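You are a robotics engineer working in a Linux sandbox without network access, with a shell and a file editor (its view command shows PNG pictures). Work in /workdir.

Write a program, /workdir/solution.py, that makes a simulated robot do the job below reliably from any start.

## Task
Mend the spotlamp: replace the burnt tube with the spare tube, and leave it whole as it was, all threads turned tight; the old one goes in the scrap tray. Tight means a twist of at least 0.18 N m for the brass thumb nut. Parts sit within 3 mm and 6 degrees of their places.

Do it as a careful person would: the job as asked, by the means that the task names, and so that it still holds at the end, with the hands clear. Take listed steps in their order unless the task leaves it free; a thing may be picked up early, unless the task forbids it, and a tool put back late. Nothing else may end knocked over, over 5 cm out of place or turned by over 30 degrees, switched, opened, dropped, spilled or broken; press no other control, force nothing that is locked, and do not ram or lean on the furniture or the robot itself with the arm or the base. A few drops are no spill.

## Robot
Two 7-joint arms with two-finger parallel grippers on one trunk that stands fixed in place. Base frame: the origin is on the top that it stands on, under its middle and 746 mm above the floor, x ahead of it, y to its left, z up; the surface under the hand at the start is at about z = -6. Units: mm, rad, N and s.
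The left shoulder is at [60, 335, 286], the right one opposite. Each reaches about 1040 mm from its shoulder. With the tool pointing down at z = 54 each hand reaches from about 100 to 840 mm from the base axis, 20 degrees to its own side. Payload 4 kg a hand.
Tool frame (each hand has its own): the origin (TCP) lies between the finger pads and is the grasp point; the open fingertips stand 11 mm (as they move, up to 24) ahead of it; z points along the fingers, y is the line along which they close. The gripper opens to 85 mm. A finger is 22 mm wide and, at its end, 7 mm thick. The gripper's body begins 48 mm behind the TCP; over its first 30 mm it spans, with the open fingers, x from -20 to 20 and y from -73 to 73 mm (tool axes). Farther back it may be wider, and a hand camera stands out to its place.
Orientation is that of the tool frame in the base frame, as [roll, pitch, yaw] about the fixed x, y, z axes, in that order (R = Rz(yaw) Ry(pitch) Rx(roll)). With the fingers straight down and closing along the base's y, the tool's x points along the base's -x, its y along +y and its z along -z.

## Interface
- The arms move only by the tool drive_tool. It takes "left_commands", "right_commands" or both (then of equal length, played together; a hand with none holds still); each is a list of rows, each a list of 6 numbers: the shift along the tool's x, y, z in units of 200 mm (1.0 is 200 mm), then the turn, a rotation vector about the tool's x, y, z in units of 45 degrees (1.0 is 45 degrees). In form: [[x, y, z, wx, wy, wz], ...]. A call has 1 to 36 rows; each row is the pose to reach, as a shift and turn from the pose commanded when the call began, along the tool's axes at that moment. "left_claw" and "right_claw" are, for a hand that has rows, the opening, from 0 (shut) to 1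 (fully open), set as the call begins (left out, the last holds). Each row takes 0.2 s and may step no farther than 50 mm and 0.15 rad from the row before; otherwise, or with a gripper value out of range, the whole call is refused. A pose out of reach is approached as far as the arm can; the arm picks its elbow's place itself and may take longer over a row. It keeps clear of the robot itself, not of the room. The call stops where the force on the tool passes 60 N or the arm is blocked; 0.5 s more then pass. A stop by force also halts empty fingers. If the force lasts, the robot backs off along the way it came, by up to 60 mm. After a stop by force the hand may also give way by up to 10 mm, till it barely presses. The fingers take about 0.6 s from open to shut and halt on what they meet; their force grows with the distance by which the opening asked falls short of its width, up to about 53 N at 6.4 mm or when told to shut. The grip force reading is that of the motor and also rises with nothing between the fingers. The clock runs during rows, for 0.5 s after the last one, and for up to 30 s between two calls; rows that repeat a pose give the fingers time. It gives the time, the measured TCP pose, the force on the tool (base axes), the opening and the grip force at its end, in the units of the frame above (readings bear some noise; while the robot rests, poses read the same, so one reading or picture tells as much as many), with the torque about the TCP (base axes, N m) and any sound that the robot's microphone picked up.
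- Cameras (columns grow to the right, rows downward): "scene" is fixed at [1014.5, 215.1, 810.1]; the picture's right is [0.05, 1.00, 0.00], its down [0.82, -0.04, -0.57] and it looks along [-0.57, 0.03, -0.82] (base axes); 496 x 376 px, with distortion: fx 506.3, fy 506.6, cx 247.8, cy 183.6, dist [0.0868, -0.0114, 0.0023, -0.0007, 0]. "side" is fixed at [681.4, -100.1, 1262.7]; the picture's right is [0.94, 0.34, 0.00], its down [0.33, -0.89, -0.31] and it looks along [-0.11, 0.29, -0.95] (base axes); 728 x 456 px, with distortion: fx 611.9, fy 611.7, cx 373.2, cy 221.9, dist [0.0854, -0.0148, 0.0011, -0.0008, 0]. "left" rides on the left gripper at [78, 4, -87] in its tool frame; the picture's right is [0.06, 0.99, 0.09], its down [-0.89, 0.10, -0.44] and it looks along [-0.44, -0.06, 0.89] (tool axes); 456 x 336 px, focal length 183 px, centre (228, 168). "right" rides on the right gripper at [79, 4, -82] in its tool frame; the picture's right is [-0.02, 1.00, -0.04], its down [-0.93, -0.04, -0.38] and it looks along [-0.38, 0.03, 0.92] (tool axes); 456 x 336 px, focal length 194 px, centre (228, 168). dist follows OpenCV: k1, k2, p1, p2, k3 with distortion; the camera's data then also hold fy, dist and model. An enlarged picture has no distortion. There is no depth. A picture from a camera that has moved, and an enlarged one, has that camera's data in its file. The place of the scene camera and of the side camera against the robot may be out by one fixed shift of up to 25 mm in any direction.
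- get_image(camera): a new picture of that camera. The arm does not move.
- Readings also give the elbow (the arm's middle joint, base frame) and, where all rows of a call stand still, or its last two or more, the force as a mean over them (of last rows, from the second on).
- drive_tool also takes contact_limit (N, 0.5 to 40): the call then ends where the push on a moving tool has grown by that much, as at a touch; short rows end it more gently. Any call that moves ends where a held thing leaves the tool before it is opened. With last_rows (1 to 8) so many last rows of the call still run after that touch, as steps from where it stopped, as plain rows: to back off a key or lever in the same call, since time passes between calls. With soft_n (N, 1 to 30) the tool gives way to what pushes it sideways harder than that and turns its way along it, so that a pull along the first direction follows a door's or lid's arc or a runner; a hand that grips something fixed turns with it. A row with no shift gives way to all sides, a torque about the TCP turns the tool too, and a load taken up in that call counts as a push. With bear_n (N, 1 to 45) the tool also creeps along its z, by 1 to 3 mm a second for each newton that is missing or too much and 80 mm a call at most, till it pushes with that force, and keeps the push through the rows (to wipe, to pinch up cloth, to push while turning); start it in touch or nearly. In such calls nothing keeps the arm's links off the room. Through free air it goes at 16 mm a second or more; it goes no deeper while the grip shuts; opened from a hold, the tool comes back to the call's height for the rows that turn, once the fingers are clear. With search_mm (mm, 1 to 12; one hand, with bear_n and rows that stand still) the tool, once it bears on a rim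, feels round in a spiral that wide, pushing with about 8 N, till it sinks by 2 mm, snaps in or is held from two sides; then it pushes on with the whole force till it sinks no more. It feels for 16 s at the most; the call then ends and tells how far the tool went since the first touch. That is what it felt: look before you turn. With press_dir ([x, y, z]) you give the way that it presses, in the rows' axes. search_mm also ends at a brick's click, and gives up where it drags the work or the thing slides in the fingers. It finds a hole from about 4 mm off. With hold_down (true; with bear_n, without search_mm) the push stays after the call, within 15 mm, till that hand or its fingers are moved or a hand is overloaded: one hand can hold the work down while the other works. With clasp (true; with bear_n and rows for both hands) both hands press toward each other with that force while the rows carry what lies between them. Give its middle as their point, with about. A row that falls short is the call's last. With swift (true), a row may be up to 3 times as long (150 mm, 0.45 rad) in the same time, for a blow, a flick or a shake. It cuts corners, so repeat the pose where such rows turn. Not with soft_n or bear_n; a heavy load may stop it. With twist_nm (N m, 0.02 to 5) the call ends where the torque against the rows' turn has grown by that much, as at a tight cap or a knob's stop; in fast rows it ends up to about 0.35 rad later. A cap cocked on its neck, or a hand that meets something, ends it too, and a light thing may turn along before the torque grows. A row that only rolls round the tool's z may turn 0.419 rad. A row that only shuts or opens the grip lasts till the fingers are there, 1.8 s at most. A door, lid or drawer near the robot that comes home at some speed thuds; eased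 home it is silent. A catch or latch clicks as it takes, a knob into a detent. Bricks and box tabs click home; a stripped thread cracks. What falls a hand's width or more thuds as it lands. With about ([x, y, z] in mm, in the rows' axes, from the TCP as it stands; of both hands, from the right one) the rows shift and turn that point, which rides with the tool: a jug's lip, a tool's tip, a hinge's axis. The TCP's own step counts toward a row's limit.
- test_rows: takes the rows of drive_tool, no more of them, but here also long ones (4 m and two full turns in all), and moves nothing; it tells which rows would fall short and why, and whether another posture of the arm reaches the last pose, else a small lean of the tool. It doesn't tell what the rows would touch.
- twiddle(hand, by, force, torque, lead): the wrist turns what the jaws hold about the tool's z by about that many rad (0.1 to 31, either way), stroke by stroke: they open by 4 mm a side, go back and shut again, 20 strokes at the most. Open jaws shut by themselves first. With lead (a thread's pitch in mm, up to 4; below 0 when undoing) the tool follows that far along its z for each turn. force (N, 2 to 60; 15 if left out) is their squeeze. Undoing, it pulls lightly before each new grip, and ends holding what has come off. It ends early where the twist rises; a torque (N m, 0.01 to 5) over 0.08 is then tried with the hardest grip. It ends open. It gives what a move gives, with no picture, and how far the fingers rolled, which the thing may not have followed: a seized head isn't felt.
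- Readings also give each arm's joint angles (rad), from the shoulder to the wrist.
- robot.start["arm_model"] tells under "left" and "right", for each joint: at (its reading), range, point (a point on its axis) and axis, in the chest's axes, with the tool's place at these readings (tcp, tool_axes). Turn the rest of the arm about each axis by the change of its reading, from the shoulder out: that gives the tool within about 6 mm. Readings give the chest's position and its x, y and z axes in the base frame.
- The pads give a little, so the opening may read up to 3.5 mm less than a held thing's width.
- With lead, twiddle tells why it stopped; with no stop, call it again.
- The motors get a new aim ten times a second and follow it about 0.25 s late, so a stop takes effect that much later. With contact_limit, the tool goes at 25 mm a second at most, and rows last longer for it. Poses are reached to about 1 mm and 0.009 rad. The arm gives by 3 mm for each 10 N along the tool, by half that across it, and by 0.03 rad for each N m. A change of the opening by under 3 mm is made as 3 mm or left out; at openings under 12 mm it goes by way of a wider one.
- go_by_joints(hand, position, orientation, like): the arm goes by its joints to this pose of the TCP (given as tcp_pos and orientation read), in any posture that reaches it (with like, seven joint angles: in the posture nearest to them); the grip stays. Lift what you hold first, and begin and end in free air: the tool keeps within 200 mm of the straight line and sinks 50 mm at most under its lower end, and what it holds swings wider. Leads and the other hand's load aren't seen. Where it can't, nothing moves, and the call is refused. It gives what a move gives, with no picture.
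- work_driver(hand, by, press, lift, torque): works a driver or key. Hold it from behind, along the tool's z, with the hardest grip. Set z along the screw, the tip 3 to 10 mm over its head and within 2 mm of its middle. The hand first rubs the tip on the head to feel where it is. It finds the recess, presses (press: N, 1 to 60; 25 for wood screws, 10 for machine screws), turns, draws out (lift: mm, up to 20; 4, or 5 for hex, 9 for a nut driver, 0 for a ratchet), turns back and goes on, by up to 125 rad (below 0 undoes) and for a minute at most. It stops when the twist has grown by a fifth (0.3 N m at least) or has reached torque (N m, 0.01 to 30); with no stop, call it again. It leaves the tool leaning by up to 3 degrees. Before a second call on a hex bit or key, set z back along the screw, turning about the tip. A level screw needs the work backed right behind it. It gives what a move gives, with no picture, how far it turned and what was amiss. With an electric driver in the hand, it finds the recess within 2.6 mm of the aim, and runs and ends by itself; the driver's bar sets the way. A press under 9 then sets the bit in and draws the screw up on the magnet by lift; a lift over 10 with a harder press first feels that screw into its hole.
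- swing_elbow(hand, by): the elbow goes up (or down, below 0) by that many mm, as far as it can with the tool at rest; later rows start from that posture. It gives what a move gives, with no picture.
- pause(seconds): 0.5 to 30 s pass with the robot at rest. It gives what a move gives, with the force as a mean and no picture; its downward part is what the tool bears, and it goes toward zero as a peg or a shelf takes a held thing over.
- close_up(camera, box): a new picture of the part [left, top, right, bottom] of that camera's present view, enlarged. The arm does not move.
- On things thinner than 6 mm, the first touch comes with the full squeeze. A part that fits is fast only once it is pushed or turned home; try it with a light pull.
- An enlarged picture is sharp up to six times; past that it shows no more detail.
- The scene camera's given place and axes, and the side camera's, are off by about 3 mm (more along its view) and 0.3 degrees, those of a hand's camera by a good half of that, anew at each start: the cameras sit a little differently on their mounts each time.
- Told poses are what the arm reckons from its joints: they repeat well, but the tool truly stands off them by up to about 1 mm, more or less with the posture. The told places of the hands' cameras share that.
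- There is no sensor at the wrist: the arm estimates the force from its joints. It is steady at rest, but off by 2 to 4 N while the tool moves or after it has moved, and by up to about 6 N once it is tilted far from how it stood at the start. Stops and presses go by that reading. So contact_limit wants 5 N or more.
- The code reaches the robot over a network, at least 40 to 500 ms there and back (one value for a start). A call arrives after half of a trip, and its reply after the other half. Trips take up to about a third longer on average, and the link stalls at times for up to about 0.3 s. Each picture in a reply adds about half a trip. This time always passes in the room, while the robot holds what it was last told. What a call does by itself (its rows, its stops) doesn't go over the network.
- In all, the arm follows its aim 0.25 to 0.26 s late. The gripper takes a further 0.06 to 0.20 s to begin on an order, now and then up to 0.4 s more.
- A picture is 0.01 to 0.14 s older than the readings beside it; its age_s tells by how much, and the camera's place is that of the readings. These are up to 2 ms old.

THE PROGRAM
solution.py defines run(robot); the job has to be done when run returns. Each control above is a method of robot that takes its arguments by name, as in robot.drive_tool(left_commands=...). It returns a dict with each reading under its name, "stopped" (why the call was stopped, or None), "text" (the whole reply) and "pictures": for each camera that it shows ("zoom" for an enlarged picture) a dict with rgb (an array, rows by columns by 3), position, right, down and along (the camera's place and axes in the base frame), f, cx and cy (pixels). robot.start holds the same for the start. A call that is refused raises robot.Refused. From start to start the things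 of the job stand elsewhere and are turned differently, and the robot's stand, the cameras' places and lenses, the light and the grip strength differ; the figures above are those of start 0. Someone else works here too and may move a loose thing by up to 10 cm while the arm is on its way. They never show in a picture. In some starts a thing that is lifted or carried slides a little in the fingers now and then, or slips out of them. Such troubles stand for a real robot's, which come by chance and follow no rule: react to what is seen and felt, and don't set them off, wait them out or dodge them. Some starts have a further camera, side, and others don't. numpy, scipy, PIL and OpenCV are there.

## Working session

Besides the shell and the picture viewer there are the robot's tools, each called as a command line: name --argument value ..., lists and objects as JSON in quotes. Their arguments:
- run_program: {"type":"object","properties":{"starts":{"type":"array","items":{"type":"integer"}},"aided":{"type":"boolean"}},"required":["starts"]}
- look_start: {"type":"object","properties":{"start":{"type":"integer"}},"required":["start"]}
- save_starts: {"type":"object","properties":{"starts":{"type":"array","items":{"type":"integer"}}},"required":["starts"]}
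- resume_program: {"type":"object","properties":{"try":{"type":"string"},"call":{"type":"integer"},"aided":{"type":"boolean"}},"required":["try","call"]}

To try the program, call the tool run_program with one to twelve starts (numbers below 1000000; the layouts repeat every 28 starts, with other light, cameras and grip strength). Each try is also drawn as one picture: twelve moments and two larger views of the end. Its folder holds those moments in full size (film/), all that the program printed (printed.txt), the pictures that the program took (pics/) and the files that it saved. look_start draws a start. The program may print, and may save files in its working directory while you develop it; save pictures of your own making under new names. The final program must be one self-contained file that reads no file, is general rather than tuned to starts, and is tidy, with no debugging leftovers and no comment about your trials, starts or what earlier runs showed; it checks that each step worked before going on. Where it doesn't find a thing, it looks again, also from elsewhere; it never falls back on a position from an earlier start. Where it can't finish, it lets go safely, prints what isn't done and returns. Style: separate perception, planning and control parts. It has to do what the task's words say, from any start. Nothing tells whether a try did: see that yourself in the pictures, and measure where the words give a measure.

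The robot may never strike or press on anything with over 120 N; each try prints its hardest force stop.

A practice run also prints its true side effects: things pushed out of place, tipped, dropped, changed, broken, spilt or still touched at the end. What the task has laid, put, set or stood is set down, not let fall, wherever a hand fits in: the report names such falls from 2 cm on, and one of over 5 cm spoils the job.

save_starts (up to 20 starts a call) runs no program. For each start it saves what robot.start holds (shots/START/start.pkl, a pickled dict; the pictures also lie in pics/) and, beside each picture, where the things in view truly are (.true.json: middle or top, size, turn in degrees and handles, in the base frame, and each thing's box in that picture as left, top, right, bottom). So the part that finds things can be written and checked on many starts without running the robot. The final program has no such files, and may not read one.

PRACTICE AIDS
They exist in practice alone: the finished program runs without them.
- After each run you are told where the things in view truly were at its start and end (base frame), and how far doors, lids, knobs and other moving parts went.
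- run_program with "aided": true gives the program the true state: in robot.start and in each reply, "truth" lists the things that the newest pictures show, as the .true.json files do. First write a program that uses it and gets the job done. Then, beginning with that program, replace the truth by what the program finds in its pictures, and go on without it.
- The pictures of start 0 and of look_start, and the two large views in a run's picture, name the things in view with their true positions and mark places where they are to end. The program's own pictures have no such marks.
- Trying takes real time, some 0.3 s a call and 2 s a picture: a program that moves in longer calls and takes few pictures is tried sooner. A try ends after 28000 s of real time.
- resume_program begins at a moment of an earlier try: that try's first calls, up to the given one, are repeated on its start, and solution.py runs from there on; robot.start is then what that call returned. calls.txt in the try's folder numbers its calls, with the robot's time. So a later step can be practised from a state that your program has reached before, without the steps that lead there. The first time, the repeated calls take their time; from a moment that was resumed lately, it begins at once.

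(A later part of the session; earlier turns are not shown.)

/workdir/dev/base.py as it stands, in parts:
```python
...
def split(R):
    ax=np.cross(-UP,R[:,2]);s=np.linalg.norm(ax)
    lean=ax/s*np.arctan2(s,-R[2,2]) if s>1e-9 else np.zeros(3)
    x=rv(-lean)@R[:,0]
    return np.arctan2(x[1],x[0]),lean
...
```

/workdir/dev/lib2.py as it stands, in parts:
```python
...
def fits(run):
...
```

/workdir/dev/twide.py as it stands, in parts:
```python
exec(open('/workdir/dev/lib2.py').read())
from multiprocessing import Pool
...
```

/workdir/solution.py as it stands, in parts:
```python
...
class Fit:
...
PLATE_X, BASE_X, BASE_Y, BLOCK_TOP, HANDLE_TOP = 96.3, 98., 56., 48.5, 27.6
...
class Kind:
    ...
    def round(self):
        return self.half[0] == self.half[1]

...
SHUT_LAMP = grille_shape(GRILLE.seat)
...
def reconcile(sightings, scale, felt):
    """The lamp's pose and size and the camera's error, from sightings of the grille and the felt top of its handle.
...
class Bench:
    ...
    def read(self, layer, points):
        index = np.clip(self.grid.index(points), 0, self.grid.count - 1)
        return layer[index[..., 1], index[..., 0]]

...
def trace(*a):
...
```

```bash
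cd /workdir && cat src/d_find.py; cat dev/lib2.py; cat dev/tcal3.py
```

```text
# ======================================================================================
# Perception: finding things
# ======================================================================================

MOUNT_PLAY = (2, 2, 3, 0.003, 0.003, 0.003)   # how far a hand's camera may sit off its told place


def blobs(view, colour, z, sizes):
    """Patches of a colour whose width, were they at height z, lies within `sizes`: their pixels."""
    mask = colour_masks(view.rgb, view)[colour].astype(np.uint8)
    mask = cv2.morphologyEx(mask, cv2.MORPH_CLOSE, np.ones((3, 3), np.uint8))
    count, labels, stats, centres = cv2.connectedComponentsWithStats(mask)
    found = []
    for k in range(1, count):
        point = view.on_plane(centres[k], z)
        width = np.sqrt(stats[k, cv2.CC_STAT_AREA]) / view.pixels_per_mm(point)
        if sizes[0] < width < sizes[1] and norm(point) < 1200:
            found.append(np.argwhere(labels == k)[:, ::-1].astype(float))
    return found


def paired_blobs(view, colour, z, sizes, spans):
    """Level poses midway between two patches of a colour that lie a given span apart."""
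    points = [view.on_plane(pixels.mean(0), z) for pixels in blobs(view, colour, z, sizes)]
    return [level((a + b) / 2, bearing(b - a)) for a, b in combinations(points, 2)
            if spans[0] < norm(a - b) < spans[1]]


def distinct(poses, gap):
    """The poses without those that lie within the gap of an earlier one."""
    kept = []
    for pose in poses:
        if all(apart(pose.p, other.p) > gap for other in kept):
            kept.append(pose)
    return kept


def guess_lamps(views):
    """Rough poses of the shut lamp, best first: two brass nuts with purple between, seen by many."""
    grid = np.array(list(product(np.linspace(-100, 100, 60), np.linspace(-62, 62, 40), [-12.])))
    guesses = []
    for view in views:
        for pose in paired_blobs(view, "gold", 76., (11, 45), (150, 215)):
            purple = colour_masks(view.colours(view.project(pose(grid))), view)["purple"].mean()
            guesses.append((pose, 1 + min(10 * purple, 1.), view))

    def votes(pose):
        return sum(max([score * np.exp(-(apart(pose.p, other.p) / 45) ** 2
                                       - (wrap(pose.yaw - other.yaw, np.pi) / 0.2) ** 2)
                        for other, score, seen_by in guesses if seen_by is view], default=0.) for view in views)

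    return [pose.shifted(-80 * UP)
            for pose in distinct(sorted((guess[0] for guess in guesses), key=votes, reverse=True), 60)]


class Grid:
    """A square of the base frame's x-y plane, cut into cells; arrays over it are [y, x]."""

    def __init__(self, centre, radius, cell):
        self.cell, self.count = cell, 2 * int(radius / cell)
        self.origin = np.asarray(centre[:2], float) - self.count // 2 * cell

    def points(self, z):
        x, y = np.meshgrid(*(self.origin[:, None] + self.cell * np.arange(self.count)))
        return np.stack([x, y, np.full_like(x, z)], -1)

    def index(self, points):
        return np.round((np.asarray(points)[..., :2] - self.origin) / self.cell).astype(int)

    def picture(self, view, z):
        """The view as if from straight above, true for height z, and the cells that it covers."""
        points = self.points(z)
        return view.colours(view.project(points)), view.shows(points)


def search_shape(shape, scale, view, foot, top, centre, radius, yaws, count=4, cell=1.6):
    """Level poses near a centre at which the shape's edges best meet those of the picture."""
    z = foot + top * scale
    grid = Grid(centre, radius + 1.15 * scale * shape.radius, cell)
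    picture, covered = grid.picture(view, z)
    gradient = np.gradient(np.sqrt(picture + 10), axis=(0, 1))
    field = ((gradient[1] + 1j * gradient[0]) ** 2).sum(2)
    field = ndimage.gaussian_filter(covered * field / (np.abs(field) + 0.06), 0.9)
    spectrum = np.fft.fft2(field)
    best, best_yaw = np.full(field.shape, -1.), np.zeros(field.shape)
    for yaw in yaws:
        pose = level(at_height(centre, foot), yaw)
        points, tangents = shape.outline(pose.inverse()(view.eye) / scale)
        sight = pose(points * scale) - view.eye
        flat = view.eye + sight * (z - view.eye[2]) / sight[:, 2:] - pose.p
        column, row = np.round(flat[:, :2] / cell).astype(int).T % grid.count
        template = np.zeros(field.shape, complex)
        np.add.at(template, (row, column), -((tangents @ pose.R.T) @ (1, 1j, 0)) ** 2 / len(points))
        score = np.fft.ifft2(spectrum * np.fft.fft2(template).conj()).real
        best_yaw[score > best] = yaw
        best = np.maximum(best, score)
    places = grid.points(foot)
    peaks = (best == ndimage.maximum_filter(best, 7)) & (norm((places - centre)[..., :2], axis=2) <= radius)
    order = np.argsort(-best[peaks])[:count]
    return [level(place, yaw) for place, yaw in zip(places[peaks][order], best_yaw[peaks][order])]


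def colour_share(kind, pose, scale, views):
    """The share of the part's coloured points that have its colour in the pictures."""
    marks = pose(kind.marks * scale)
    hits = [colour_masks(view.colours(view.project(marks)), view)[kind.colour][view.shows(marks)]
            for view in views]
    return np.concatenate(hits + [[False]]).mean()


def recognise(kind, guess, scale, views, play=None, pivot=(0, 0, 0), least=None, tries=40):
    """The part's pose, if the pictures show such a part about where it is guessed to be."""
    def best(fits):
        return max(fits, key=lambda f: f.support + f.snugness + 0.3 * colour_share(kind, f.pose, scale, views))

    play, least = play or kind.play, least or kind.least
    fit = best(fit_shape(kind.shape, guess, scale, views, play, reach, pivot) for reach in (1.2, 3., 8.))
    spreads = np.geomspace(0.7, 2.5, tries)[:, None] * np.minimum(play, (4, 2, 5, 1, 1, 0.02))
    for step in spreads * np.random.default_rng(0).uniform(-1, 1, spreads.shape):
        if fit.support > least + 0.18:
            break
        start = guess.turned(guess.R @ step[3:], guess(pivot)).shifted(guess.R @ step[:3])
        fit = best([fit, fit_shape(kind.shape, start, scale, views, play, 6., pivot)])
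    share = colour_share(kind, fit.pose, scale, views)
    trace("recognise", kind, guess, fit, share, views)  # DEV
    beyond_doubt = fit.support > least + 0.18 and (share > 0.1 or not kind.tubular)   # sheen may wash a colour out
    return fit.pose if beyond_doubt or fit.support > least and share > 0.3 else None


def guess_places(kind, scale, view, foot, centre, radius):
    """Rough poses, best first, at which a wide picture seems to show such a part lying at this height."""
    z = foot + kind.top * scale
    if kind.round:
        guesses = [level(at_height(view.on_plane(pixels.mean(0), z - 5), foot), 0.)
                   for pixels in blobs(view, "gold", z, (13, 50))]
    else:
        guesses = search_shape(kind.shape, scale, view, foot, kind.top, centre, radius,
                               np.linspace(0, np.pi, 72, endpoint=False), count=8, cell=2.)
    if kind is SPARE:
        spans = 2 * BAND_X * scale * vec(0.9, 1.2)
        guesses += [pose.shifted(-5 * UP) for pose in paired_blobs(view, "blue", z + 5, (3, 22), spans)]
    fits = [fit_shape(kind.shape, guess, scale, [view], kind.play if kind.tubular else LYING, 7.)
            for guess in guesses if apart(guess.p, centre) < radius]
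    shares = [colour_share(kind, fit.pose, scale, [view]) for fit in fits]
    rated = [(fit.support + 0.4 * share, fit.pose) for fit, share in zip(fits, shares)
             if share > 0.2 or fit.support > 0.85 and not kind.tubular]
    trace("rated", [(round(r, 2), g.p.round()) for r, g in sorted(rated, key=lambda pair: -pair[0])[:3]])  # DEV
    return distinct([pose for rating, pose in sorted(rated, key=lambda pair: -pair[0]) if rating > 0.65], 12)


def fit_shut_lamp(guess, view):
    """The shut lamp's pose and size in one picture from above; the two are not yet told apart well."""
    yaws = guess.yaw + np.arange(-0.2, 0.21, 0.025)
    fits = [fit_shape(SHUT_LAMP, pose, scale, [view], stretch=0.05) for scale in np.arange(0.91, 1.14, 0.03)
            for pose in search_shape(SHUT_LAMP, scale, view, guess.p[2], NUT_SEAT, guess.p, 50, yaws, 1)]
    return max(fits, key=lambda fit: fit.support, default=Fit(guess, 1.))


def reconcile(sightings, scale, felt):
    """The lamp's pose and size and the camera's error, from sightings of the grille and the felt top of its handle.

    A sighting is a view with the pose found in it. Each bears the small error of the arm's posture at the time.
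    """
    def misfit(x):
        mount, size = Pose(x[:3], turn(x[3:6])), x[10]
        grille = level(x[6:9] + GRILLE.seat * size * UP, x[9])
        errors = [x[:6] / MOUNT_PLAY, [(grille.p[2] + HANDLE_TOP * size - felt) / 0.4]]
        for view, pose in sightings:
            seen = Pose(view.eye, view.axes).inverse() * pose
            off = grille.inverse() * Pose(view.told_eye, view.told_axes) * mount * Pose(seen.p * size / scale, seen.R)
            errors.append(np.r_[off.p / 0.4, turn_of(off.R) / 0.003] * 180 / norm(seen.p))
        return np.concatenate(errors)

    last = sightings[-1][1]
    x = least_squares(misfit, np.r_[np.zeros(6), last.p - GRILLE.seat * scale * UP, last.yaw, scale], x_scale="jac").x
    return level(x[6:9], x[9]), x[10], x[:6]


def burnt_seat(lamp, scale, views):
    """Which of the lamp's seats holds the tube whose ends are blackened."""
    def brightness(y):
        marks = lamp((BURNT.marks + (0, y, SEAT_Z)) * scale)
        return np.median(np.concatenate([view.colours(view.project(marks))[view.shows(marks)] for view in views]))

    ranked = sorted(SEAT_Y, key=brightness)
    return ranked[0] if brightness(ranked[0]) < 0.7 * brightness(ranked[1]) else None


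def bare_table(views, grid, lamp):
    """The cells that show as plain table: even in tone and of the colour that surrounds the lamp."""
    points = grid.points(lamp.p[2])
    local = np.abs(lamp.inverse()(points))
    gap = np.maximum(local[..., 0] - BASE_X, local[..., 1] - BASE_Y)
    layers = []
    for view in views:
        tone = np.log(view.smooth + 12)
        rough = norm(tone - cv2.GaussianBlur(tone, (0, 0), 2.), axis=2)
        tint = cv2.GaussianBlur(tone[..., ::2] - tone[..., 1:2], (0, 0), 1.5)
        pixels = view.project(points).astype(np.float32)
        rough, tint = (cv2.remap(image, pixels, None, cv2.INTER_NEAREST)
                       for image in (cv2.blur(rough, (3, 3)), tint))
        layers.append((view.shows(points), rough, tint))
    near = [shown & (gap > 20) & (gap < 110) for shown, _, _ in layers]
    grain = np.percentile(np.concatenate([layer[1][cells] for layer, cells in zip(layers, near)]), 20)
    colour = np.median(np.concatenate([tint[cells & (rough < 2 * grain)]
                                       for (_, rough, tint), cells in zip(layers, near)]), 0)
    bare = np.zeros(gap.shape, bool)
    for shown, rough, tint in layers:
        plain = shown & (rough < 0.015 + 2.2 * grain) & (norm(tint - colour, axis=2) < 0.09)
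        labels, count = ndimage.label(ndimage.binary_opening(plain, iterations=2))
        if count:
            sizes = ndimage.sum(gap < 300, labels, np.arange(1, count + 1))
            bare |= labels == 1 + sizes.argmax()
    return bare


def tall_things(pairs, table):
    """Points on patterned things that stand high over the table, found by parallax in pairs of views."""
    points = [np.empty((0, 3))]
    for one, two in pairs:
        greys = [cv2.cvtColor(view.rgb, cv2.COLOR_RGB2GRAY) for view in (one, two)]
        corners = cv2.goodFeaturesToTrack(greys[0], 700, 0.01, 5).reshape(-1, 2)
        expected = two.project(one.on_plane(corners, table + 130)).astype(np.float32)
        tracked, found, _ = cv2.calcOpticalFlowPyrLK(*greys, corners, expected, winSize=(13, 13), maxLevel=2,
                                                     flags=cv2.OPTFLOW_USE_INITIAL_FLOW)
        a, b, base = one.ray(corners), two.ray(tracked), two.eye - one.eye
        across = np.cross(a, b)
        met = one.eye + a * ((np.cross(base, b) * across).sum(1) / ((across ** 2).sum(1) + 1e-9))[:, None]
        alike = [cv2.matchTemplate(*(cv2.getRectSubPix(grey, (13, 13), pixel) for grey, pixel in zip(greys, pixels)),
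                                   cv2.TM_CCOEFF_NORMED)[0, 0] > 0.85 for pixels in zip(corners, tracked)]
        points.append(met[(found[:, 0] > 0) & alike & (np.abs(unit(across) @ base) < 1.2)
                          & one.shows(met) & two.shows(met)])
    points = np.concatenate(points)
    points = points[(points[:, 2] > table + 50) & (points[:, 2] < table + 310)]
    return points[KDTree(points).query_ball_point(points, 25, return_length=True) > 4]


def whole_boards(points, cells):
    """Points that fill leaning boards, of which `points` show a part, and the room behind them, over the cells."""
    chance, filled = np.random.default_rng(0), [points]
    while len(points) > 25:
        a, b, c = points[chance.integers(len(points), size=(3, 400))]
        normals = unit(np.cross(b - a, c - a))
        leaning = np.abs(np.abs(normals[:, 2:]) - 0.5) < 0.3
        on_face = max(leaning & (np.abs(((points - a[:, None]) * normals[:, None]).sum(2)) < 12), key=np.sum)
        face, points = points[on_face], points[~on_face]
        if len(face) < 25:
            break
        centre = face.mean(0)
        normal = np.linalg.svd(face - centre, full_matrices=False)[2][2]
        along = unit(np.cross(UP, normal))
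        heights = (centre - cells) @ normal / normal[2]
        first, last = np.percentile(face @ along, (1, 99))
        more = np.clip(BOARD_WIDTH - (last - first), 25, len(face))
        under = (heights < 2 * BOARD_HEIGHT) & (first - more < cells @ along) & (cells @ along < last + more)
        filled += [cells[under & (heights > z)] + z * UP for z in np.arange(15, BOARD_HEIGHT, 15)]
        points = points[np.abs((points - centre) @ normal) > 40]
    return np.concatenate(filled)


exec(open('/workdir/dev/lib.py').read())
def fits(run):
    F,P=pickle.load(open(glob.glob(f'/workdir/runs/{run}/fits.pkl')[0],'rb'))
    def pic(n): return dict(P[n],rgb=cv2.imdecode(P[n]['rgb'],1)[:,:,::-1].copy())
    def view(n,mount,tool,w,light,wide=False):
        p=pic(n)
        if wide: p=dict(pic(n-3),rgb=np.vstack([np.hstack([pic(n-3)['rgb'],pic(n-2)['rgb']]),np.hstack([pic(n-1)['rgb'],p['rgb']])]))
        return View(p,mount,tool and Pose(*tool),w,light)
    def get(i):
        n,tag,name,g,f,s,vs=F[i];return globals()[name],Pose(*g),Pose(*f),s,[view(*v) for v in vs]
    return F,P,get,view
def show(run,idx,cols=4,k=1):
    F,P,get,_=fits(run);ims=[]
    for i in idx:
        kind,g,f,s,V=get(i);ims+=[overlay(getattr(kind,'shape',kind),f,s,v,k) for v in V]
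    sheet(ims,cols)
if __name__=='__main__' and len(sys.argv)>2 and sys.argv[0].endswith('lib2.py'): show(sys.argv[1],list(map(int,sys.argv[2:])))
def all_views(run,mount=None,light=None):
    """every picture of a run as a View with its tool pose (from the log); stitched ones under their last call"""
    import re
    F,P,get,view=fits(run);T={}
    for l in open(glob.glob(f'/workdir/runs/{run}/log.txt')[0]):
        m=re.match(r'(\d+) \w+ [lr] .* t [\d.]+ (\[.*?\]) h(\S+) \[(.*?)\] F .* w (\S+) g',l)
        if m: T[int(m[1])]=((vec(*eval(m[2])),tool_axes(np.radians(float(m[3])),np.radians([*map(float,m[4].split()),0]))),float(m[5]))
    out={}
    for n in P:
        k=max([t for t in T if t<n],default=None)
        if k is None: continue
        wide=all(n-j in P and abs(P[n-j]['f']-P[n]['f'])<.01 for j in range(4)) and P[n]['cx']<1
        v=view(n,mount,T[k][0],T[k][1],light,wide);v.kind='wide' if wide else 'plain' if abs(P[n]['cx']-228)<.01 and P[n]['f']<230 else 'zoom';out[n]=v
    return out
def state(run,step):
    import zlib,io
    class U(pickle.Unpickler):
        def persistent_load(s,i): return None if i=='robot' else globals()[i]
    f=sorted(glob.glob(f'/workdir/runs/{run}/state_{step}_*.bin'))[0]
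    return U(io.BytesIO(zlib.decompress(open(f,'rb').read()))).load()
def true_things(s):
    import json
    return {t['name']:t for f in glob.glob(f'/workdir/shots/{s if s<40 else s%28}/pics/*.true.json') for t in (lambda j: j if isinstance(j,list) else j['things'])(json.load(open(f)))}
def bench_map(b,lamp,places,s,k=3,paths=()):
    im=np.repeat(np.repeat(np.where(b.low[...,None],(200,200,200),(90,90,90)).astype(np.uint8),k,0),k,1).copy()
    px=lambda p:np.round((np.asarray(p)[...,:2]-b.grid.origin)/b.grid.cell*k).astype(np.int32)
    for p in sorted(b.tall.data,key=lambda p:p[2]): cv2.circle(im,tuple(map(int,px(p))),1,(int(np.clip(p[2],0,255)),0,int(255-np.clip(p[2],0,255))),-1)
    rect=lambda pose,h,c:cv2.polylines(im,[px(pose(np.array([(1,1,0),(1,-1,0),(-1,-1,0),(-1,1,0)])*vec(*h,0)))],True,c,1)
    for n,t in true_things(s).items():
        if len(t['size'])>2 and t['size'][2]>45 and 'lamp h' not in n: rect(level(t['centre'],np.radians(t['yaw'])),np.array(t['size'][:2])/2,(255,255,0))
    for kind,pose in [(HOUSING,lamp)]+list(places): rect(pose,np.multiply(kind.half,b.scale),(0,120,0))
    for path in paths: cv2.polylines(im,[px([p.p for p in path])],False,(0,0,0),1)
    for p in (*SHOULDERS.values(),vec(0,0,0)): cv2.circle(im,tuple(map(int,px(p))),20,(0,0,0),2)
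    a,c=px(vec(-20,lamp.p[1]-480,0)),px(vec(940,lamp.p[1]+480,0))
    return cv2.resize(im[max(a[1],0):c[1],max(a[0],0):c[0]][::-1],(600,600),interpolation=cv2.INTER_AREA)
def png(run,n): return load(glob.glob(f'/workdir/runs/{run}/pics/%03d_*.png'%n)[0])
def wide(run,n,**k):
    P=[png(run,n+j) for j in range(4)]
    return View(dict(P[0],rgb=np.vstack([np.hstack([P[0]['rgb'],P[1]['rgb']]),np.hstack([P[2]['rgb'],P[3]['rgb']])])),**k)
exec(open('/workdir/dev/lib.py').read())
from scipy.optimize import least_squares
R=pickle.load(open('/workdir/dev/cal.pkl','rb'))
def solve(s0,S,felt,sp,sr,prior,sf=.4):
    def res(x):
        out=[x[:6]/prior,[(x[8]+27.6*x[10]-felt)/sf]]
        for e,A,p,Q,sup in S:
            C=A@turn(x[3:6])@A.T
            out+=[(e+A@x[:3]+C@(p-e)*x[10]/s0-x[6:9])/(sp*norm(p-e)/180),turn_of(C@Q@turn(-UP*x[9]))/(sr*norm(p-e)/180)]
        return np.concatenate(out)
    return least_squares(res,np.r_[np.zeros(6),S[-1][2],bearing(S[-1][3][:,0]),s0],x_scale=np.r_[prior,1,1,1,.01,.01]).x
def err(m,s,later): return np.array([e+A@m[:3]+A@turn(m[3:])@l*s-t for e,A,l,t in later])
def report(name,f):
    E=[];Z=[];M=[]
    for run,s0,S,old,t,later in R:
        m,s,p=f(s0,S,old,t);Z.append(p-t);M.append(m*(1,1,1,1e3,1e3,1e3))
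        if run.endswith('119'): x119=(p-t,m*(1,1,1,1e3,1e3,1e3),round(s,3))
        elif len(later)>9: E.append(np.sqrt((err(m,s,later)**2).mean(0)))
    E=np.array(E);Z=np.array(Z[:-1]);print(name,'later',E.mean(0),E.max(0),'lamp',Z.std(0),Z[:,2].mean().round(2),'\n    119',*x119,'\n    mount',np.mean(M,0),np.std(M,0))
report('old',lambda s0,S,old,t:(old[2],old[1],old[0]))
for sf in (1e3,.4):
  for sp,sr,first in ((.5,.004,0),(.3,.004,0),(.5,.002,0),(.5,.004,2)):
    def f(s0,S,old,t):
        x=solve(s0,S[first:],t[2]+93.1*old[1],sp,sr,vec(2,2,3,.003,.003,.003),sf);return x[:6],x[10],x[6:9]-65.5*x[10]*UP
    report((sf,sp,sr,first),f)
```

```bash
cd /workdir && grep -n "reconcile" solution.py | cut -c1-330; ls -la --time-style=full-iso src/*.py solution.py runs/045_start124/log.txt runs/044_start124/log.txt; python3 - <<'E'
exec(open('/workdir/dev/lib2.py').read().replace("__name__=='__main__'","False"))
for r in ('044_start124','045_start124','045_start116','045_start118'):
    F,P,get,_=fits(r)
    for i in (6,7,9):
        print(r,i,F[i][1],F[i][2],round(F[i][5],3),np.round(np.array(F[i][6][0][1])*(1,1,1,1e3,1e3,1e3),2))
E
```

```text
702:def reconcile(sightings, scale, felt):
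1333:    _l, _s, _m = reconcile(sightings, fit.scale, felt); [v.remount(_m) for v in sum(sides, [])]; trace("lamp", SHUT_LAMP, fit.pose, Fit(_l, _s, fit.support), 1, sum(sides, [])); trace(_s, _m * (1, 1, 1, 1e3, 1e3, 1e3), "felt", felt, "seen", grille.p[2] + HANDLE_TOP * fit.scale, len(sightings))  # DEV
1334:    return reconcile(sightings, fit.scale, felt)
-rw-r--r-- 1 agent agent  12026 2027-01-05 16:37:02.444535065 +0000 runs/044_start124/log.txt
-rw-r--r-- 1 agent agent  88404 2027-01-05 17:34:26.624641555 +0000 runs/045_start124/log.txt
-rw-r--r-- 1 agent agent 108366 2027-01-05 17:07:44.079491383 +0000 solution.py
-rw-r--r-- 1 agent agent   3579 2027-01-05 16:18:02.458279873 +0000 src/a_geometry.py
-rw-r--r-- 1 agent agent  12351 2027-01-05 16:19:35.207724847 +0000 src/b_vision.py
-rw-r--r-- 1 agent agent   7548 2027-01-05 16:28:19.303084088 +0000 src/c_shapes.py
-rw-r--r-- 1 agent agent  14063 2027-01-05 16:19:35.208143147 +0000 src/d_find.py
-rw-r--r-- 1 agent agent  14324 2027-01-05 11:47:09.229015966 +0000 src/f_plan.py
-rw-r--r-- 1 agent agent   8521 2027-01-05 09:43:04.814063145 +0000 src/g_hand.py
-rw-r--r-- 1 agent agent  41719 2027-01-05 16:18:02.459563672 +0000 src/h_job.py
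044_start124 6 lamp SHUT_LAMP 1.064 [ 0.2  -1.39 -4.39 -0.3   0.33  0.14]
044_start124 7 recognise SPARE 1.063 [ 0.4  -2.8  -8.66 -0.41  0.65  0.12]
044_start124 9 recognise GRILLE 1.063 [ 0.4  -2.8  -8.66 -0.41  0.65  0.12]
045_start124 6 lamp SHUT_LAMP 1.064 [ 0.15 -1.42 -4.33 -0.21  0.61  0.24]
045_start124 7 recognise SPARE 1.063 [ 0.29 -2.85 -8.55 -0.24  1.16  0.28]
045_start124 9 recognise GRILLE 1.063 [ 0.29 -2.85 -8.55 -0.24  1.16  0.28]
045_start116 6 lamp SHUT_LAMP 0.995 [-0.74  1.21  2.18 -0.57 -1.3   0.19]
045_start116 7 recognise SPARE 0.996 [-1.47  2.38  4.19 -1.14 -2.35 -0.03]
045_start116 9 recognise TRAY 0.996 [-1.47  2.38  4.19 -1.14 -2.35 -0.03]
045_start118 6 lamp SHUT_LAMP 1.011 [-0.37  0.82  2.79 -2.12 -1.54 -0.75]
045_start118 7 recognise SPARE 1.011 [-0.77  1.67  5.38 -4.   -2.89 -1.25]
045_start118 9 recognise GRILLE 1.011 [-0.77  1.67  5.38 -4.   -2.89 -1.25]
```

```bash
cd /workdir && python3 - <<'E'
p='src/h_job.py';L=open(p).read().split('\n')
i=[k for k,l in enumerate(L) if l.startswith('    _l, _s, _m = reconcile')];assert len(i)==1
L[i[0]]='    _l, _s, _m = reconcile(sightings, fit.scale, felt); trace("lamp", SHUT_LAMP, fit.pose, Fit(_l, _s, fit.support), 1, sum(sides, [])); trace(_s, _m * (1, 1, 1, 1e3, 1e3, 1e3), "felt", felt, "seen", grille.p[2] + HANDLE_TOP * fit.scale, len(sightings))  # DEV'
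open(p,'w').write('\n'.join(L))
E
grep -n "remount" src/*.py | cut -c1-150; cat dev/x_lost.py; python3 dev/build.py dev 99 dev/x_lost.py; grep -n "remount" solution.py | cut -c1-150; cat dev/build.py
```

```text
src/b_vision.py:49:        self.remount(np.zeros(6) if mount is None else mount)
src/b_vision.py:51:    def remount(self, mount):
src/h_job.py:501:            view.remount(hand.mount)

_locate = Fitter.locate; _DONE = set(); _RNG = []
def _llocate(self, part, headings=()):
    if not _RNG: _RNG.append(np.random.default_rng(int(abs(sum(self.hand.robot.start['left_tcp_pos'])) * 10 + self.scale * 1e4)))
    if part.pose is not None and not part.fitted and part is not self.busy and part.name not in _DONE:
        _DONE.add(part.name); was = part.pose; n = _N[0]
        part.pose = level(was.p + _RNG[0].uniform(25, 100) * towards(_RNG[0].uniform(0, 6.3)), was.yaw + _RNG[0].uniform(-.5, .5))
        try: return _locate(self, part, headings)
        finally: trace('LOST', part.name, 'calls', _N[0] - n, 'off', apart(part.pose.p, was.p))
    return _locate(self, part, headings)
Fitter.locate = _llocate
184:        self.remount(np.zeros(6) if mount is None else mount)
186:    def remount(self, mount):
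1731:            view.remount(hand.mount)
"""build.py final | dev [last_step] | resume RUN STEP [last_step] [extra.py]"""
import sys,glob,base64,re
src=''.join(open(f).read() for f in sorted(glob.glob('/workdir/src/*.py')))
a=sys.argv[1:];ex=open(a.pop()).read() if a[-1].endswith('.py') else ''
if a[0]=='final': src=''.join(l for l in src.splitlines(True) if '# DEV' not in l)
else:
    res=None;last=a[1:]
    if a[0]=='resume':
        f,=glob.glob(f'/workdir/runs/{a[1]}/state_{a[2]}_*.bin');n=int(f.split('_')[-1][:-4]);last=a[3:]
        res=(int(a[2]),n,base64.b64encode(open(f,'rb').read()).decode());print('resume runs/%s at call'%a[1],n)
    src+=open('/workdir/dev/wrap.py').read()+f'\n_RESUME={res!r}\n_LAST={int(last[0]) if last else None}\n'+ex
compile(src,'solution.py','exec');open('/workdir/solution.py','w').write(src)
```

```bash
cd /workdir && sed -n 135,470p src/h_job.py
```

```text
    def set_lamp(self, pose):
        """Take the lamp to stand level on the table under this pose."""
        self.lamp = level(at_height(pose.p, self.table), pose.yaw)

    def may_lie(self, part, point):
        """Whether a part can be at a point: a loose one is neither in the lamp's solid base nor where its twin is."""
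        twins = [other.pose for other in self.parts if other is not part and other.kind is part.kind and other.pose]
        in_base = point[2] < self.table + 20 and self.bench.by_lamp(self.lamp, 5, point)
        return part.fitted or not in_base and all(apart(point, twin.p) > 15 for twin in twins)

    def holds(self, kind):
        return abs(self.hand.opening - kind.width * self.scale) < 2.4 and self.hand.reading("grasp_force") > 5

    def balls(self):
        """Balls in the tool's frame that cover the hand and what it holds."""
        if self.held is None:
            return np.vstack([HAND_BALLS, OPEN_FINGER_BALLS])
        kind = self.busy.kind
        rim = np.vstack([kind.corners(-share, share) for share in (1, 0.33)]) * (1, 1, 0) * self.scale
        return np.vstack([HAND_BALLS, np.c_[self.held(rim), np.full(len(rim), kind.rest)]])

    def fly(self, target, opening=None):
        """Go to a pose over and round what stands on the table."""
        hand, stride = self.hand, 45 if self.held is None else 30
        if hand.contorted and (self.held is None or abs(hand.shoulder) > 2.9):
            rise(hand)
        path = self.bench.route(hand.wrist, hand.pose, target, self.balls(), self.lamp, stride)
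        gap = min(self.bench.clearance(pose, self.balls()) for pose in path); gap < 20 and trace("GAP", gap)  # DEV
        hand.follow(path, opening)

    # ---- looking

    def go_over(self, point, distance, headings=(), slant=0.25):
        """Put the camera over a point, at one of the headings if any are given. False if there is no room."""
        hand, bench, balls = self.hand, self.bench, self.balls()

        def cost(pose):
            too_low = max(bench.safe_height(pose, balls, self.lamp) - 12 - pose.p[2], 0)
            return bench.awkwardness(pose) + norm(pose.p - point) + 300 * norm(pose.R[:2, 2]) + 30 * too_low

        headings = headings or azimuth(hand.side, point) + np.arange(-2, 2.1, 0.5)
        tool = min((hand.viewpoint(point, distance + extra, heading, slant=slant)
                    for heading, extra in product(headings, (0, 25, 50, 80, 120))), key=cost)
        if bench.clearance(tool) < 0:
            return False
        self.fly(tool, WIDE_OPEN if self.held is None else None)
        return True

    def pictures_of(self, kind, pose):
        spans = [(-1, 1)] if kind.round or kind is TRAY else [(-1, -0.2), (0.2, 1)]
        views = [self.hand.look(pose(kind.corners(*span) * self.scale)) for span in spans]
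        if self.held is not None:
            load = self.busy.kind
            size = vec(*load.half, load.rest) * self.scale + 1.5
            for view in views:
                view.covers.append((self.hand.pose * self.held, [(-size, size + load.top * self.scale * UP)]))
        return views

    def guesses(self, part):
        """Where a part may be: where it was, then wherever pictures from farther and farther off show one."""
        kind, hand = part.kind, self.hand
        out = azimuth(hand.side, self.lamp.p)
        feet = [self.table + (kind.seat if part.fitted else kind.rest) * self.scale]
        outlooks = [(self.lamp.p + 210 * towards(out + angle), 430, both_ways(out + angle), 380)
                    for angle in (0, 1, -1)]
        outlooks.append((0.55 * self.lamp.p, 430, (), 380))
        outlooks += [(self.lamp.p + 230 * towards(out + angle), 310, (), 250) for angle in (-1.5, -0.5, 0.5, 1.5)]
        if part.pose is not None:
            yield part.pose.unrolled()
            outlooks = [(part.pose.p, 270, (), 150), (part.pose.p, 400, both_ways(out + 1.5), 300)] + outlooks
            if part is self.busy and self.bench.by_lamp(self.lamp, 100, part.pose.p):
                feet += [self.table + z * self.scale for z in (kind.seat, kind.seat + 14)]
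        for centre, distance, headings, radius in outlooks:
            if self.go_over(centre, distance, headings):
                view = hand.look_wide()
                for foot in feet:
                    places = guess_places(kind, self.scale, view, foot, centre, radius)
                    yield from [pose for pose in places if self.may_lie(part, pose.p)][:2]

    def locate(self, part, headings=()):
        """Measure where a part lies now; returns the pictures that show it."""
        kind = part.kind
        slant = max((kind.half[0] * self.scale + 10) / 175 - self.hand.foresight, 0.25)
        for guess, aside in zip(self.guesses(part), cycle((0., 0.3, 0.15))):   # from changing angles, against glare
            outlook = (150, headings, aside) if kind.round else (175, headings or both_ways(guess.yaw), slant + aside)
            if self.go_over(guess((0, 0, kind.top * self.scale)), *outlook):
                views = self.pictures_of(kind, guess)
                pose = recognise(kind, guess, self.scale, views)
                if pose is not None and self.may_lie(part, pose.p):
                    part.pose = pose.facing((part.pose or pose).R[:, 0])
                    return views
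        raise Trouble(f"the {part.name} is not to be found")

    def locate_lamp(self, topmost, by_studs, headings):
        """Measure the lamp by its topmost part and, where they are bare, more closely by its studs."""
        topmost.pose = self.seat_of(topmost)
        views = self.locate(topmost, headings)
        self.set_lamp(topmost.pose)
        if by_studs:
            self.lamp = self.measure_studs((-STUD_X, STUD_X)) or self.lamp
        for part in self.parts:
            if part.fitted and part is not topmost:
                part.pose = self.seat_of(part)
        return views

    def measure_studs(self, ends):
        """The lamp's pose by the tops of one stud or both, if they show where they should."""
        views = [self.hand.look(self.lamp(vec(x, 0, STUD_TOP) * self.scale)) for x in ends]
        play = (3, 3, 0.1, FIXED, FIXED, 0.03 if len(ends) > 1 else FIXED)
        fit = max((fit_shape(STUDS, self.lamp.shifted(offset), self.scale, views, play, 1.)
                   for offset in product((0, -1.2, 1.2), (0, -1.2, 1.2), (0,))), key=lambda f: f.snugness)
        trace("studs", STUDS, self.lamp, fit, fit.snugness, views)  # DEV
        return fit.pose if fit.snugness > 0.35 else None

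    def check_hold(self):
        """See how the part lies in the fingers now."""
        hand, kind = self.hand, self.busy.kind
        if not self.holds(kind):
            raise Trouble(f"the {self.busy.name} has left the fingers")
        guess, tips = hand.pose * self.held, hand.pose((0, 0, 18))
        facing, pivot = guess.facing(hand.pose.R[:, 0]), guess.inverse()(tips)
        views = [hand.look(facing(kind.corners(*span) * self.scale), 14)
                 for span in ([(-1, 1)] if kind.round else [(-1, 0.2), (0.5, 1)])]
        pose = recognise(kind, guess, self.scale, views, kind.slack, pivot, tries=250)
        if pose is None:
            raise Trouble(f"the {self.busy.name} does not show in the fingers as it should")
        trace("held", (hand.pose.inverse() * pose).p - self.held.p, np.degrees(turn_of(hand.pose.R.T @ pose.R @ self.held.R.T)))  # DEV
        self.held = hand.pose.inverse() * pose

    # ---- taking and putting

    def reach_for(self, part, tool):
        """Bring the open fingers round a part, with a last look that it still lies there."""
        hand, kind = self.hand, part.kind
        gap = (3 if part.fitted else TUBE_GAP) if kind.tubular else 7
        way = tool.R[:, 2]
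        self.fly(tool.shifted(-32 * way), kind.width * self.scale + 2 * gap)
        hand.trim(tool.shifted(-32 * way), [(0, 0, 20)], 0.7, 4)
        views = self.pictures_of(kind, part.pose)
        seen = recognise(kind, part.pose, self.scale, views, (4, 4, 0.3) + (FIXED,) * 3, least=0.5)
        if seen is None or apart(seen.p, part.pose.p) > 3:
            raise Trouble(f"the {part.name} is no longer where it was")
        if self.press_on(tool, way, 0.) > 3.5:
            self.bench.snags.append(tool)
            raise Trouble(f"the fingers met something on their way to the {part.name}")
        hand.trim(tool.shifted(way * min((hand.pose.p - tool.p) @ way, 0)), [(0, 0, 20)], 0.5, 6)

    def press_on(self, tool, way, beyond, stride=4.):
        """Go toward a pose, and a little beyond it, till the tool bears. Returns how far short it ends."""
        hand, short = self.hand, (tool.p - self.hand.pose.p) @ way
        for _ in range(4):
            slow = min(short + beyond, 2 * beyond)
            hand.slide(way, [(short + beyond - slow, stride), (slow, 1.)])
            before, short = short, (tool.p - hand.pose.p) @ way
            if self.held is not None and not self.holds(self.busy.kind):
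                raise Trouble(f"the {self.busy.name} has left the fingers")
            if short < 2 or before - short < 1.5:
                break
            stride = 1.5
        trace("short", short, (hand.pose.p - tool.p)[:2])  # DEV
        return short

    def drag(self, target):
        """Slide the lamp over the table by the part that lies between the open fingers."""
        hand, opening = self.hand, self.hand.opening
        step, in_hand = hand.pose.inverse() * target, hand.pose.inverse() * self.lamp
        hand.set_fingers(0)
        hand.drive([step.part_way(share) for share in np.linspace(0, 1, 24)], contact_limit=25)
        self.set_lamp(hand.pose * in_hand)
        hand.set_fingers(opening)
        self.back_off()

    def grip_for(self, part, goal):
        return self.bench.choose_grip(part.kind, part.pose, goal, self.lamp)

    def take(self, part, grip):
        """Pick a part up and lift it clear of the studs."""
        hand, kind = self.hand, part.kind
        self.reach_for(part, part.pose * grip)
        hand.set_fingers(kind.width * self.scale - 4 if kind.tubular else 0)
        if not self.holds(kind):
            raise Trouble(f"the fingers missed the {part.name}")
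        self.lift(part, hand.pose.inverse() * part.pose)

    def lift(self, part, held):
        """Raise a part till it is free; if it hangs askew and binds, set it level again."""
        self.busy, self.held, part.fitted = part, held, False
        hand, start = self.hand, self.hand.pose * held
        on_studs = self.bench.by_lamp(self.lamp, 0, start.p) and not part.kind.tubular
        free = max(self.table + STUD_TOP * self.scale + 6, start.p[2] + 8) if on_studs else start.p[2] + 22
        for _ in range(4):
            stopped = hand.slide(UP, [(free - (hand.pose * self.held).p[2], 5)], 10)
            if self.holds(part.kind) and not stopped:
                return
            self.check_hold()
            hanging = hand.pose * self.held
            if on_studs and hanging.tilt > 0.05:
                hand.travel(level(at_height(start.p, hanging.p[2]), start.yaw) * self.held.inverse(), stride=2)
        self.put_down_here()
        raise Trouble(f"the {part.name} sticks")

    def put_down_here(self):
        if not self.hand.slide(-UP, [(self.hand.pose.p[2] - self.table, 3)], 10):
            raise Trouble(f"the {self.busy.name} cannot be set down here")
        self.let_go()

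    def bring_over(self, goal, height):
        """Carry the held part over its goal and see how it is held; returns the tool's pose at the goal."""
        kind = self.busy.kind
        self.fly(self.bench.choose_put(kind, self.held, goal, self.lamp)[0].shifted(height * UP))
        self.check_hold()
        return self.bench.choose_put(kind, self.held, goal, self.lamp)[0]

    def set_down(self, place):
        """Lower the held part onto a place and let go of it, unless something is in the way there."""
        tool = self.bring_over(place, 46)
        self.hand.travel(tool.shifted(36 * UP), stride=8)
        sag = 12 * abs(tool.R[2, 1])   # a tool that leans sideways lands on its lower finger, which sinks as it opens
        if self.press_on(tool, -UP, 7., 5.) > 7 + sag:
            self.hand.travel(tool.shifted(46 * UP), stride=8)
            return False
        if sag > 1.5:
            self.hand.travel(self.hand.pose.shifted(sag * UP))
        self.let_go()
        return True

    def let_go(self, gap=6.):
        hand, part = self.hand, self.busy
        part.pose, self.held = hand.pose * self.held, None
        hand.set_fingers(part.kind.width * self.scale + 2 * gap)
        self.back_off()

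    def back_off(self):
        self.hand.travel(self.hand.pose * Pose(-30 * UP, np.eye(3)), stride=10)

    def lay_aside(self):
        """Lay the held part at its place on the table, or at another if that one is taken."""
        part = self.busy
        others = [(other.kind, pose) for other in self.parts if other is not part
                  for pose in [other.aside if other.fitted else other.pose] if pose is not None]
        if part.aside is not None and self.bench.by_lamp(self.lamp, 20, part.aside(part.kind.corners())).any():
            part.aside = None
        for _ in range(3):
            part.aside = part.aside or self.bench.lay_out([part.kind], self.lamp, others)[0]
            if self.set_down(part.aside):
                self.busy = None
                return
            others.append((NUT, part.aside))
            part.aside = None
        raise Trouble(f"there is no free place for the {part.name}")

    def recover(self):
        """After a mishap, get the hand empty and the part in hand, or astray on the lamp, onto the table."""
        hand, part = self.hand, self.busy
        if self.held is not None and self.holds(part.kind):
            self.lift(part, self.held)
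            return self.lay_aside()
        if self.held is not None:
            lost, self.held = hand.pose * self.held, None
            ground = part.kind.seat if self.bench.by_lamp(self.lamp, 0, lost.p) else part.kind.rest
            part.pose = level(at_height(lost.p, self.table + ground * self.scale), lost.yaw)
        hand.set_fingers(hand.opening + 8)
        self.back_off()
        if part is not None:
            self.locate(part)
            if part.kind is NUT and norm(part.pose.p - self.seat_of(part).p) < 12:
                part.fitted, part.raised = True, THREAD
            elif part.pose.p[2] > self.table + 25:
                self.take(part, self.grip_for(part, part.aside or self.seat_of(part)))
                self.lay_aside()
        self.busy = None


# ======================================================================================
# Control: the job
# ======================================================================================

TRIES = 5
SEATED_TWIST = 0.13      # N m: far more than a free nut takes
TIGHT_TWISTS = (0.32, 0.26, 0.21)
MOST_TWIST = 0.7
HARD_TURN = 0.36         # rad: from seated to well beyond tight
NUT_PILOT = 6.           # how far a nut drops onto its stud before the threads meet
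THREAD = STUD_TOP - NUT_PILOT - NUT_SEAT


class Job:
    def __init__(self, robot):
        self.robot, self.fitter = robot, None
        self.mishaps = Trouble, robot.Refused, ValueError, IndexError   # the last two: nothing to fit in a picture
        self.home = self.place = None   # where the lamp stood at first, and where it is kept during the work
        self.hands = {side: Hand(robot, side) for side in SHOULDERS}
        self.pictures = robot.start["pictures"]
        self.running_twist = 0.045   # N m: where a spinning nut is stopped; too little to turn the lamp along
        self.bearing = 0             # N: the push on a nut that the lamp has needed to stay put in a hard turn
        self.nuts = [Part("far thumb nut", NUT, True, (STUD_X, 0)), Part("near thumb nut", NUT, True, (-STUD_X, 0))]
        self.grille, self.screen = Part("safety grille", GRILLE, True), Part("filter screen", SCREEN, True)
        self.retainer = Part("tube retainer", RETAINER, True)
        self.plates = [self.grille, self.screen, self.retainer]
        self.housing, self.tray = Part("lamp housing", HOUSING, True), Part("scrap tray", TRAY)
        self.burnt, self.spare = Part("burnt tube", BURNT, True), Part("spare tube", SPARE)

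    def steps(self):
        """What is to be done, in order, as (words, method, arguments)."""
        return [("find the lamp, the spare tube and the scrap tray", self.survey),
                *((f"take off the {nut.name}", self.undo_nut, nut) for nut in self.nuts),
                *((f"take off the {plate.name}", self.lift_off, plate) for plate in self.plates),
                ("put the burnt tube in the scrap tray", self.scrap_burnt),
                ("fit the spare tube", self.fit_spare),
                *((f"put back the {plate.name}", self.put_back, plate) for plate in self.plates[::-1]),
                *((f"screw the {nut.name} tight", self.do_up_nut, nut) for nut in self.nuts),
                ("leave the lamp where it stood", self.leave_lamp)]

    def persist(self, step, *arguments):
        """Do a step, with new tries after mishaps. Returns whether it got done."""
        for attempt in range(TRIES):
            try:
                if attempt and self.fitter:
                    self.fitter.recover()
                step(*arguments)
                return True
            except self.mishaps as trouble:
                print(f"Setback: {trouble}.")
                trace("SETBACK", trouble)  # DEV
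        return False

    def withdraw(self):
        """Set down what the hand still holds, open it and take it clear of the work."""
        fitter = self.fitter
        if fitter is None:
            return
        hand = fitter.hand
        with suppress(*self.mishaps):
            if fitter.held is not None:
                fitter.lay_aside()
        with suppress(*self.mishaps):
```

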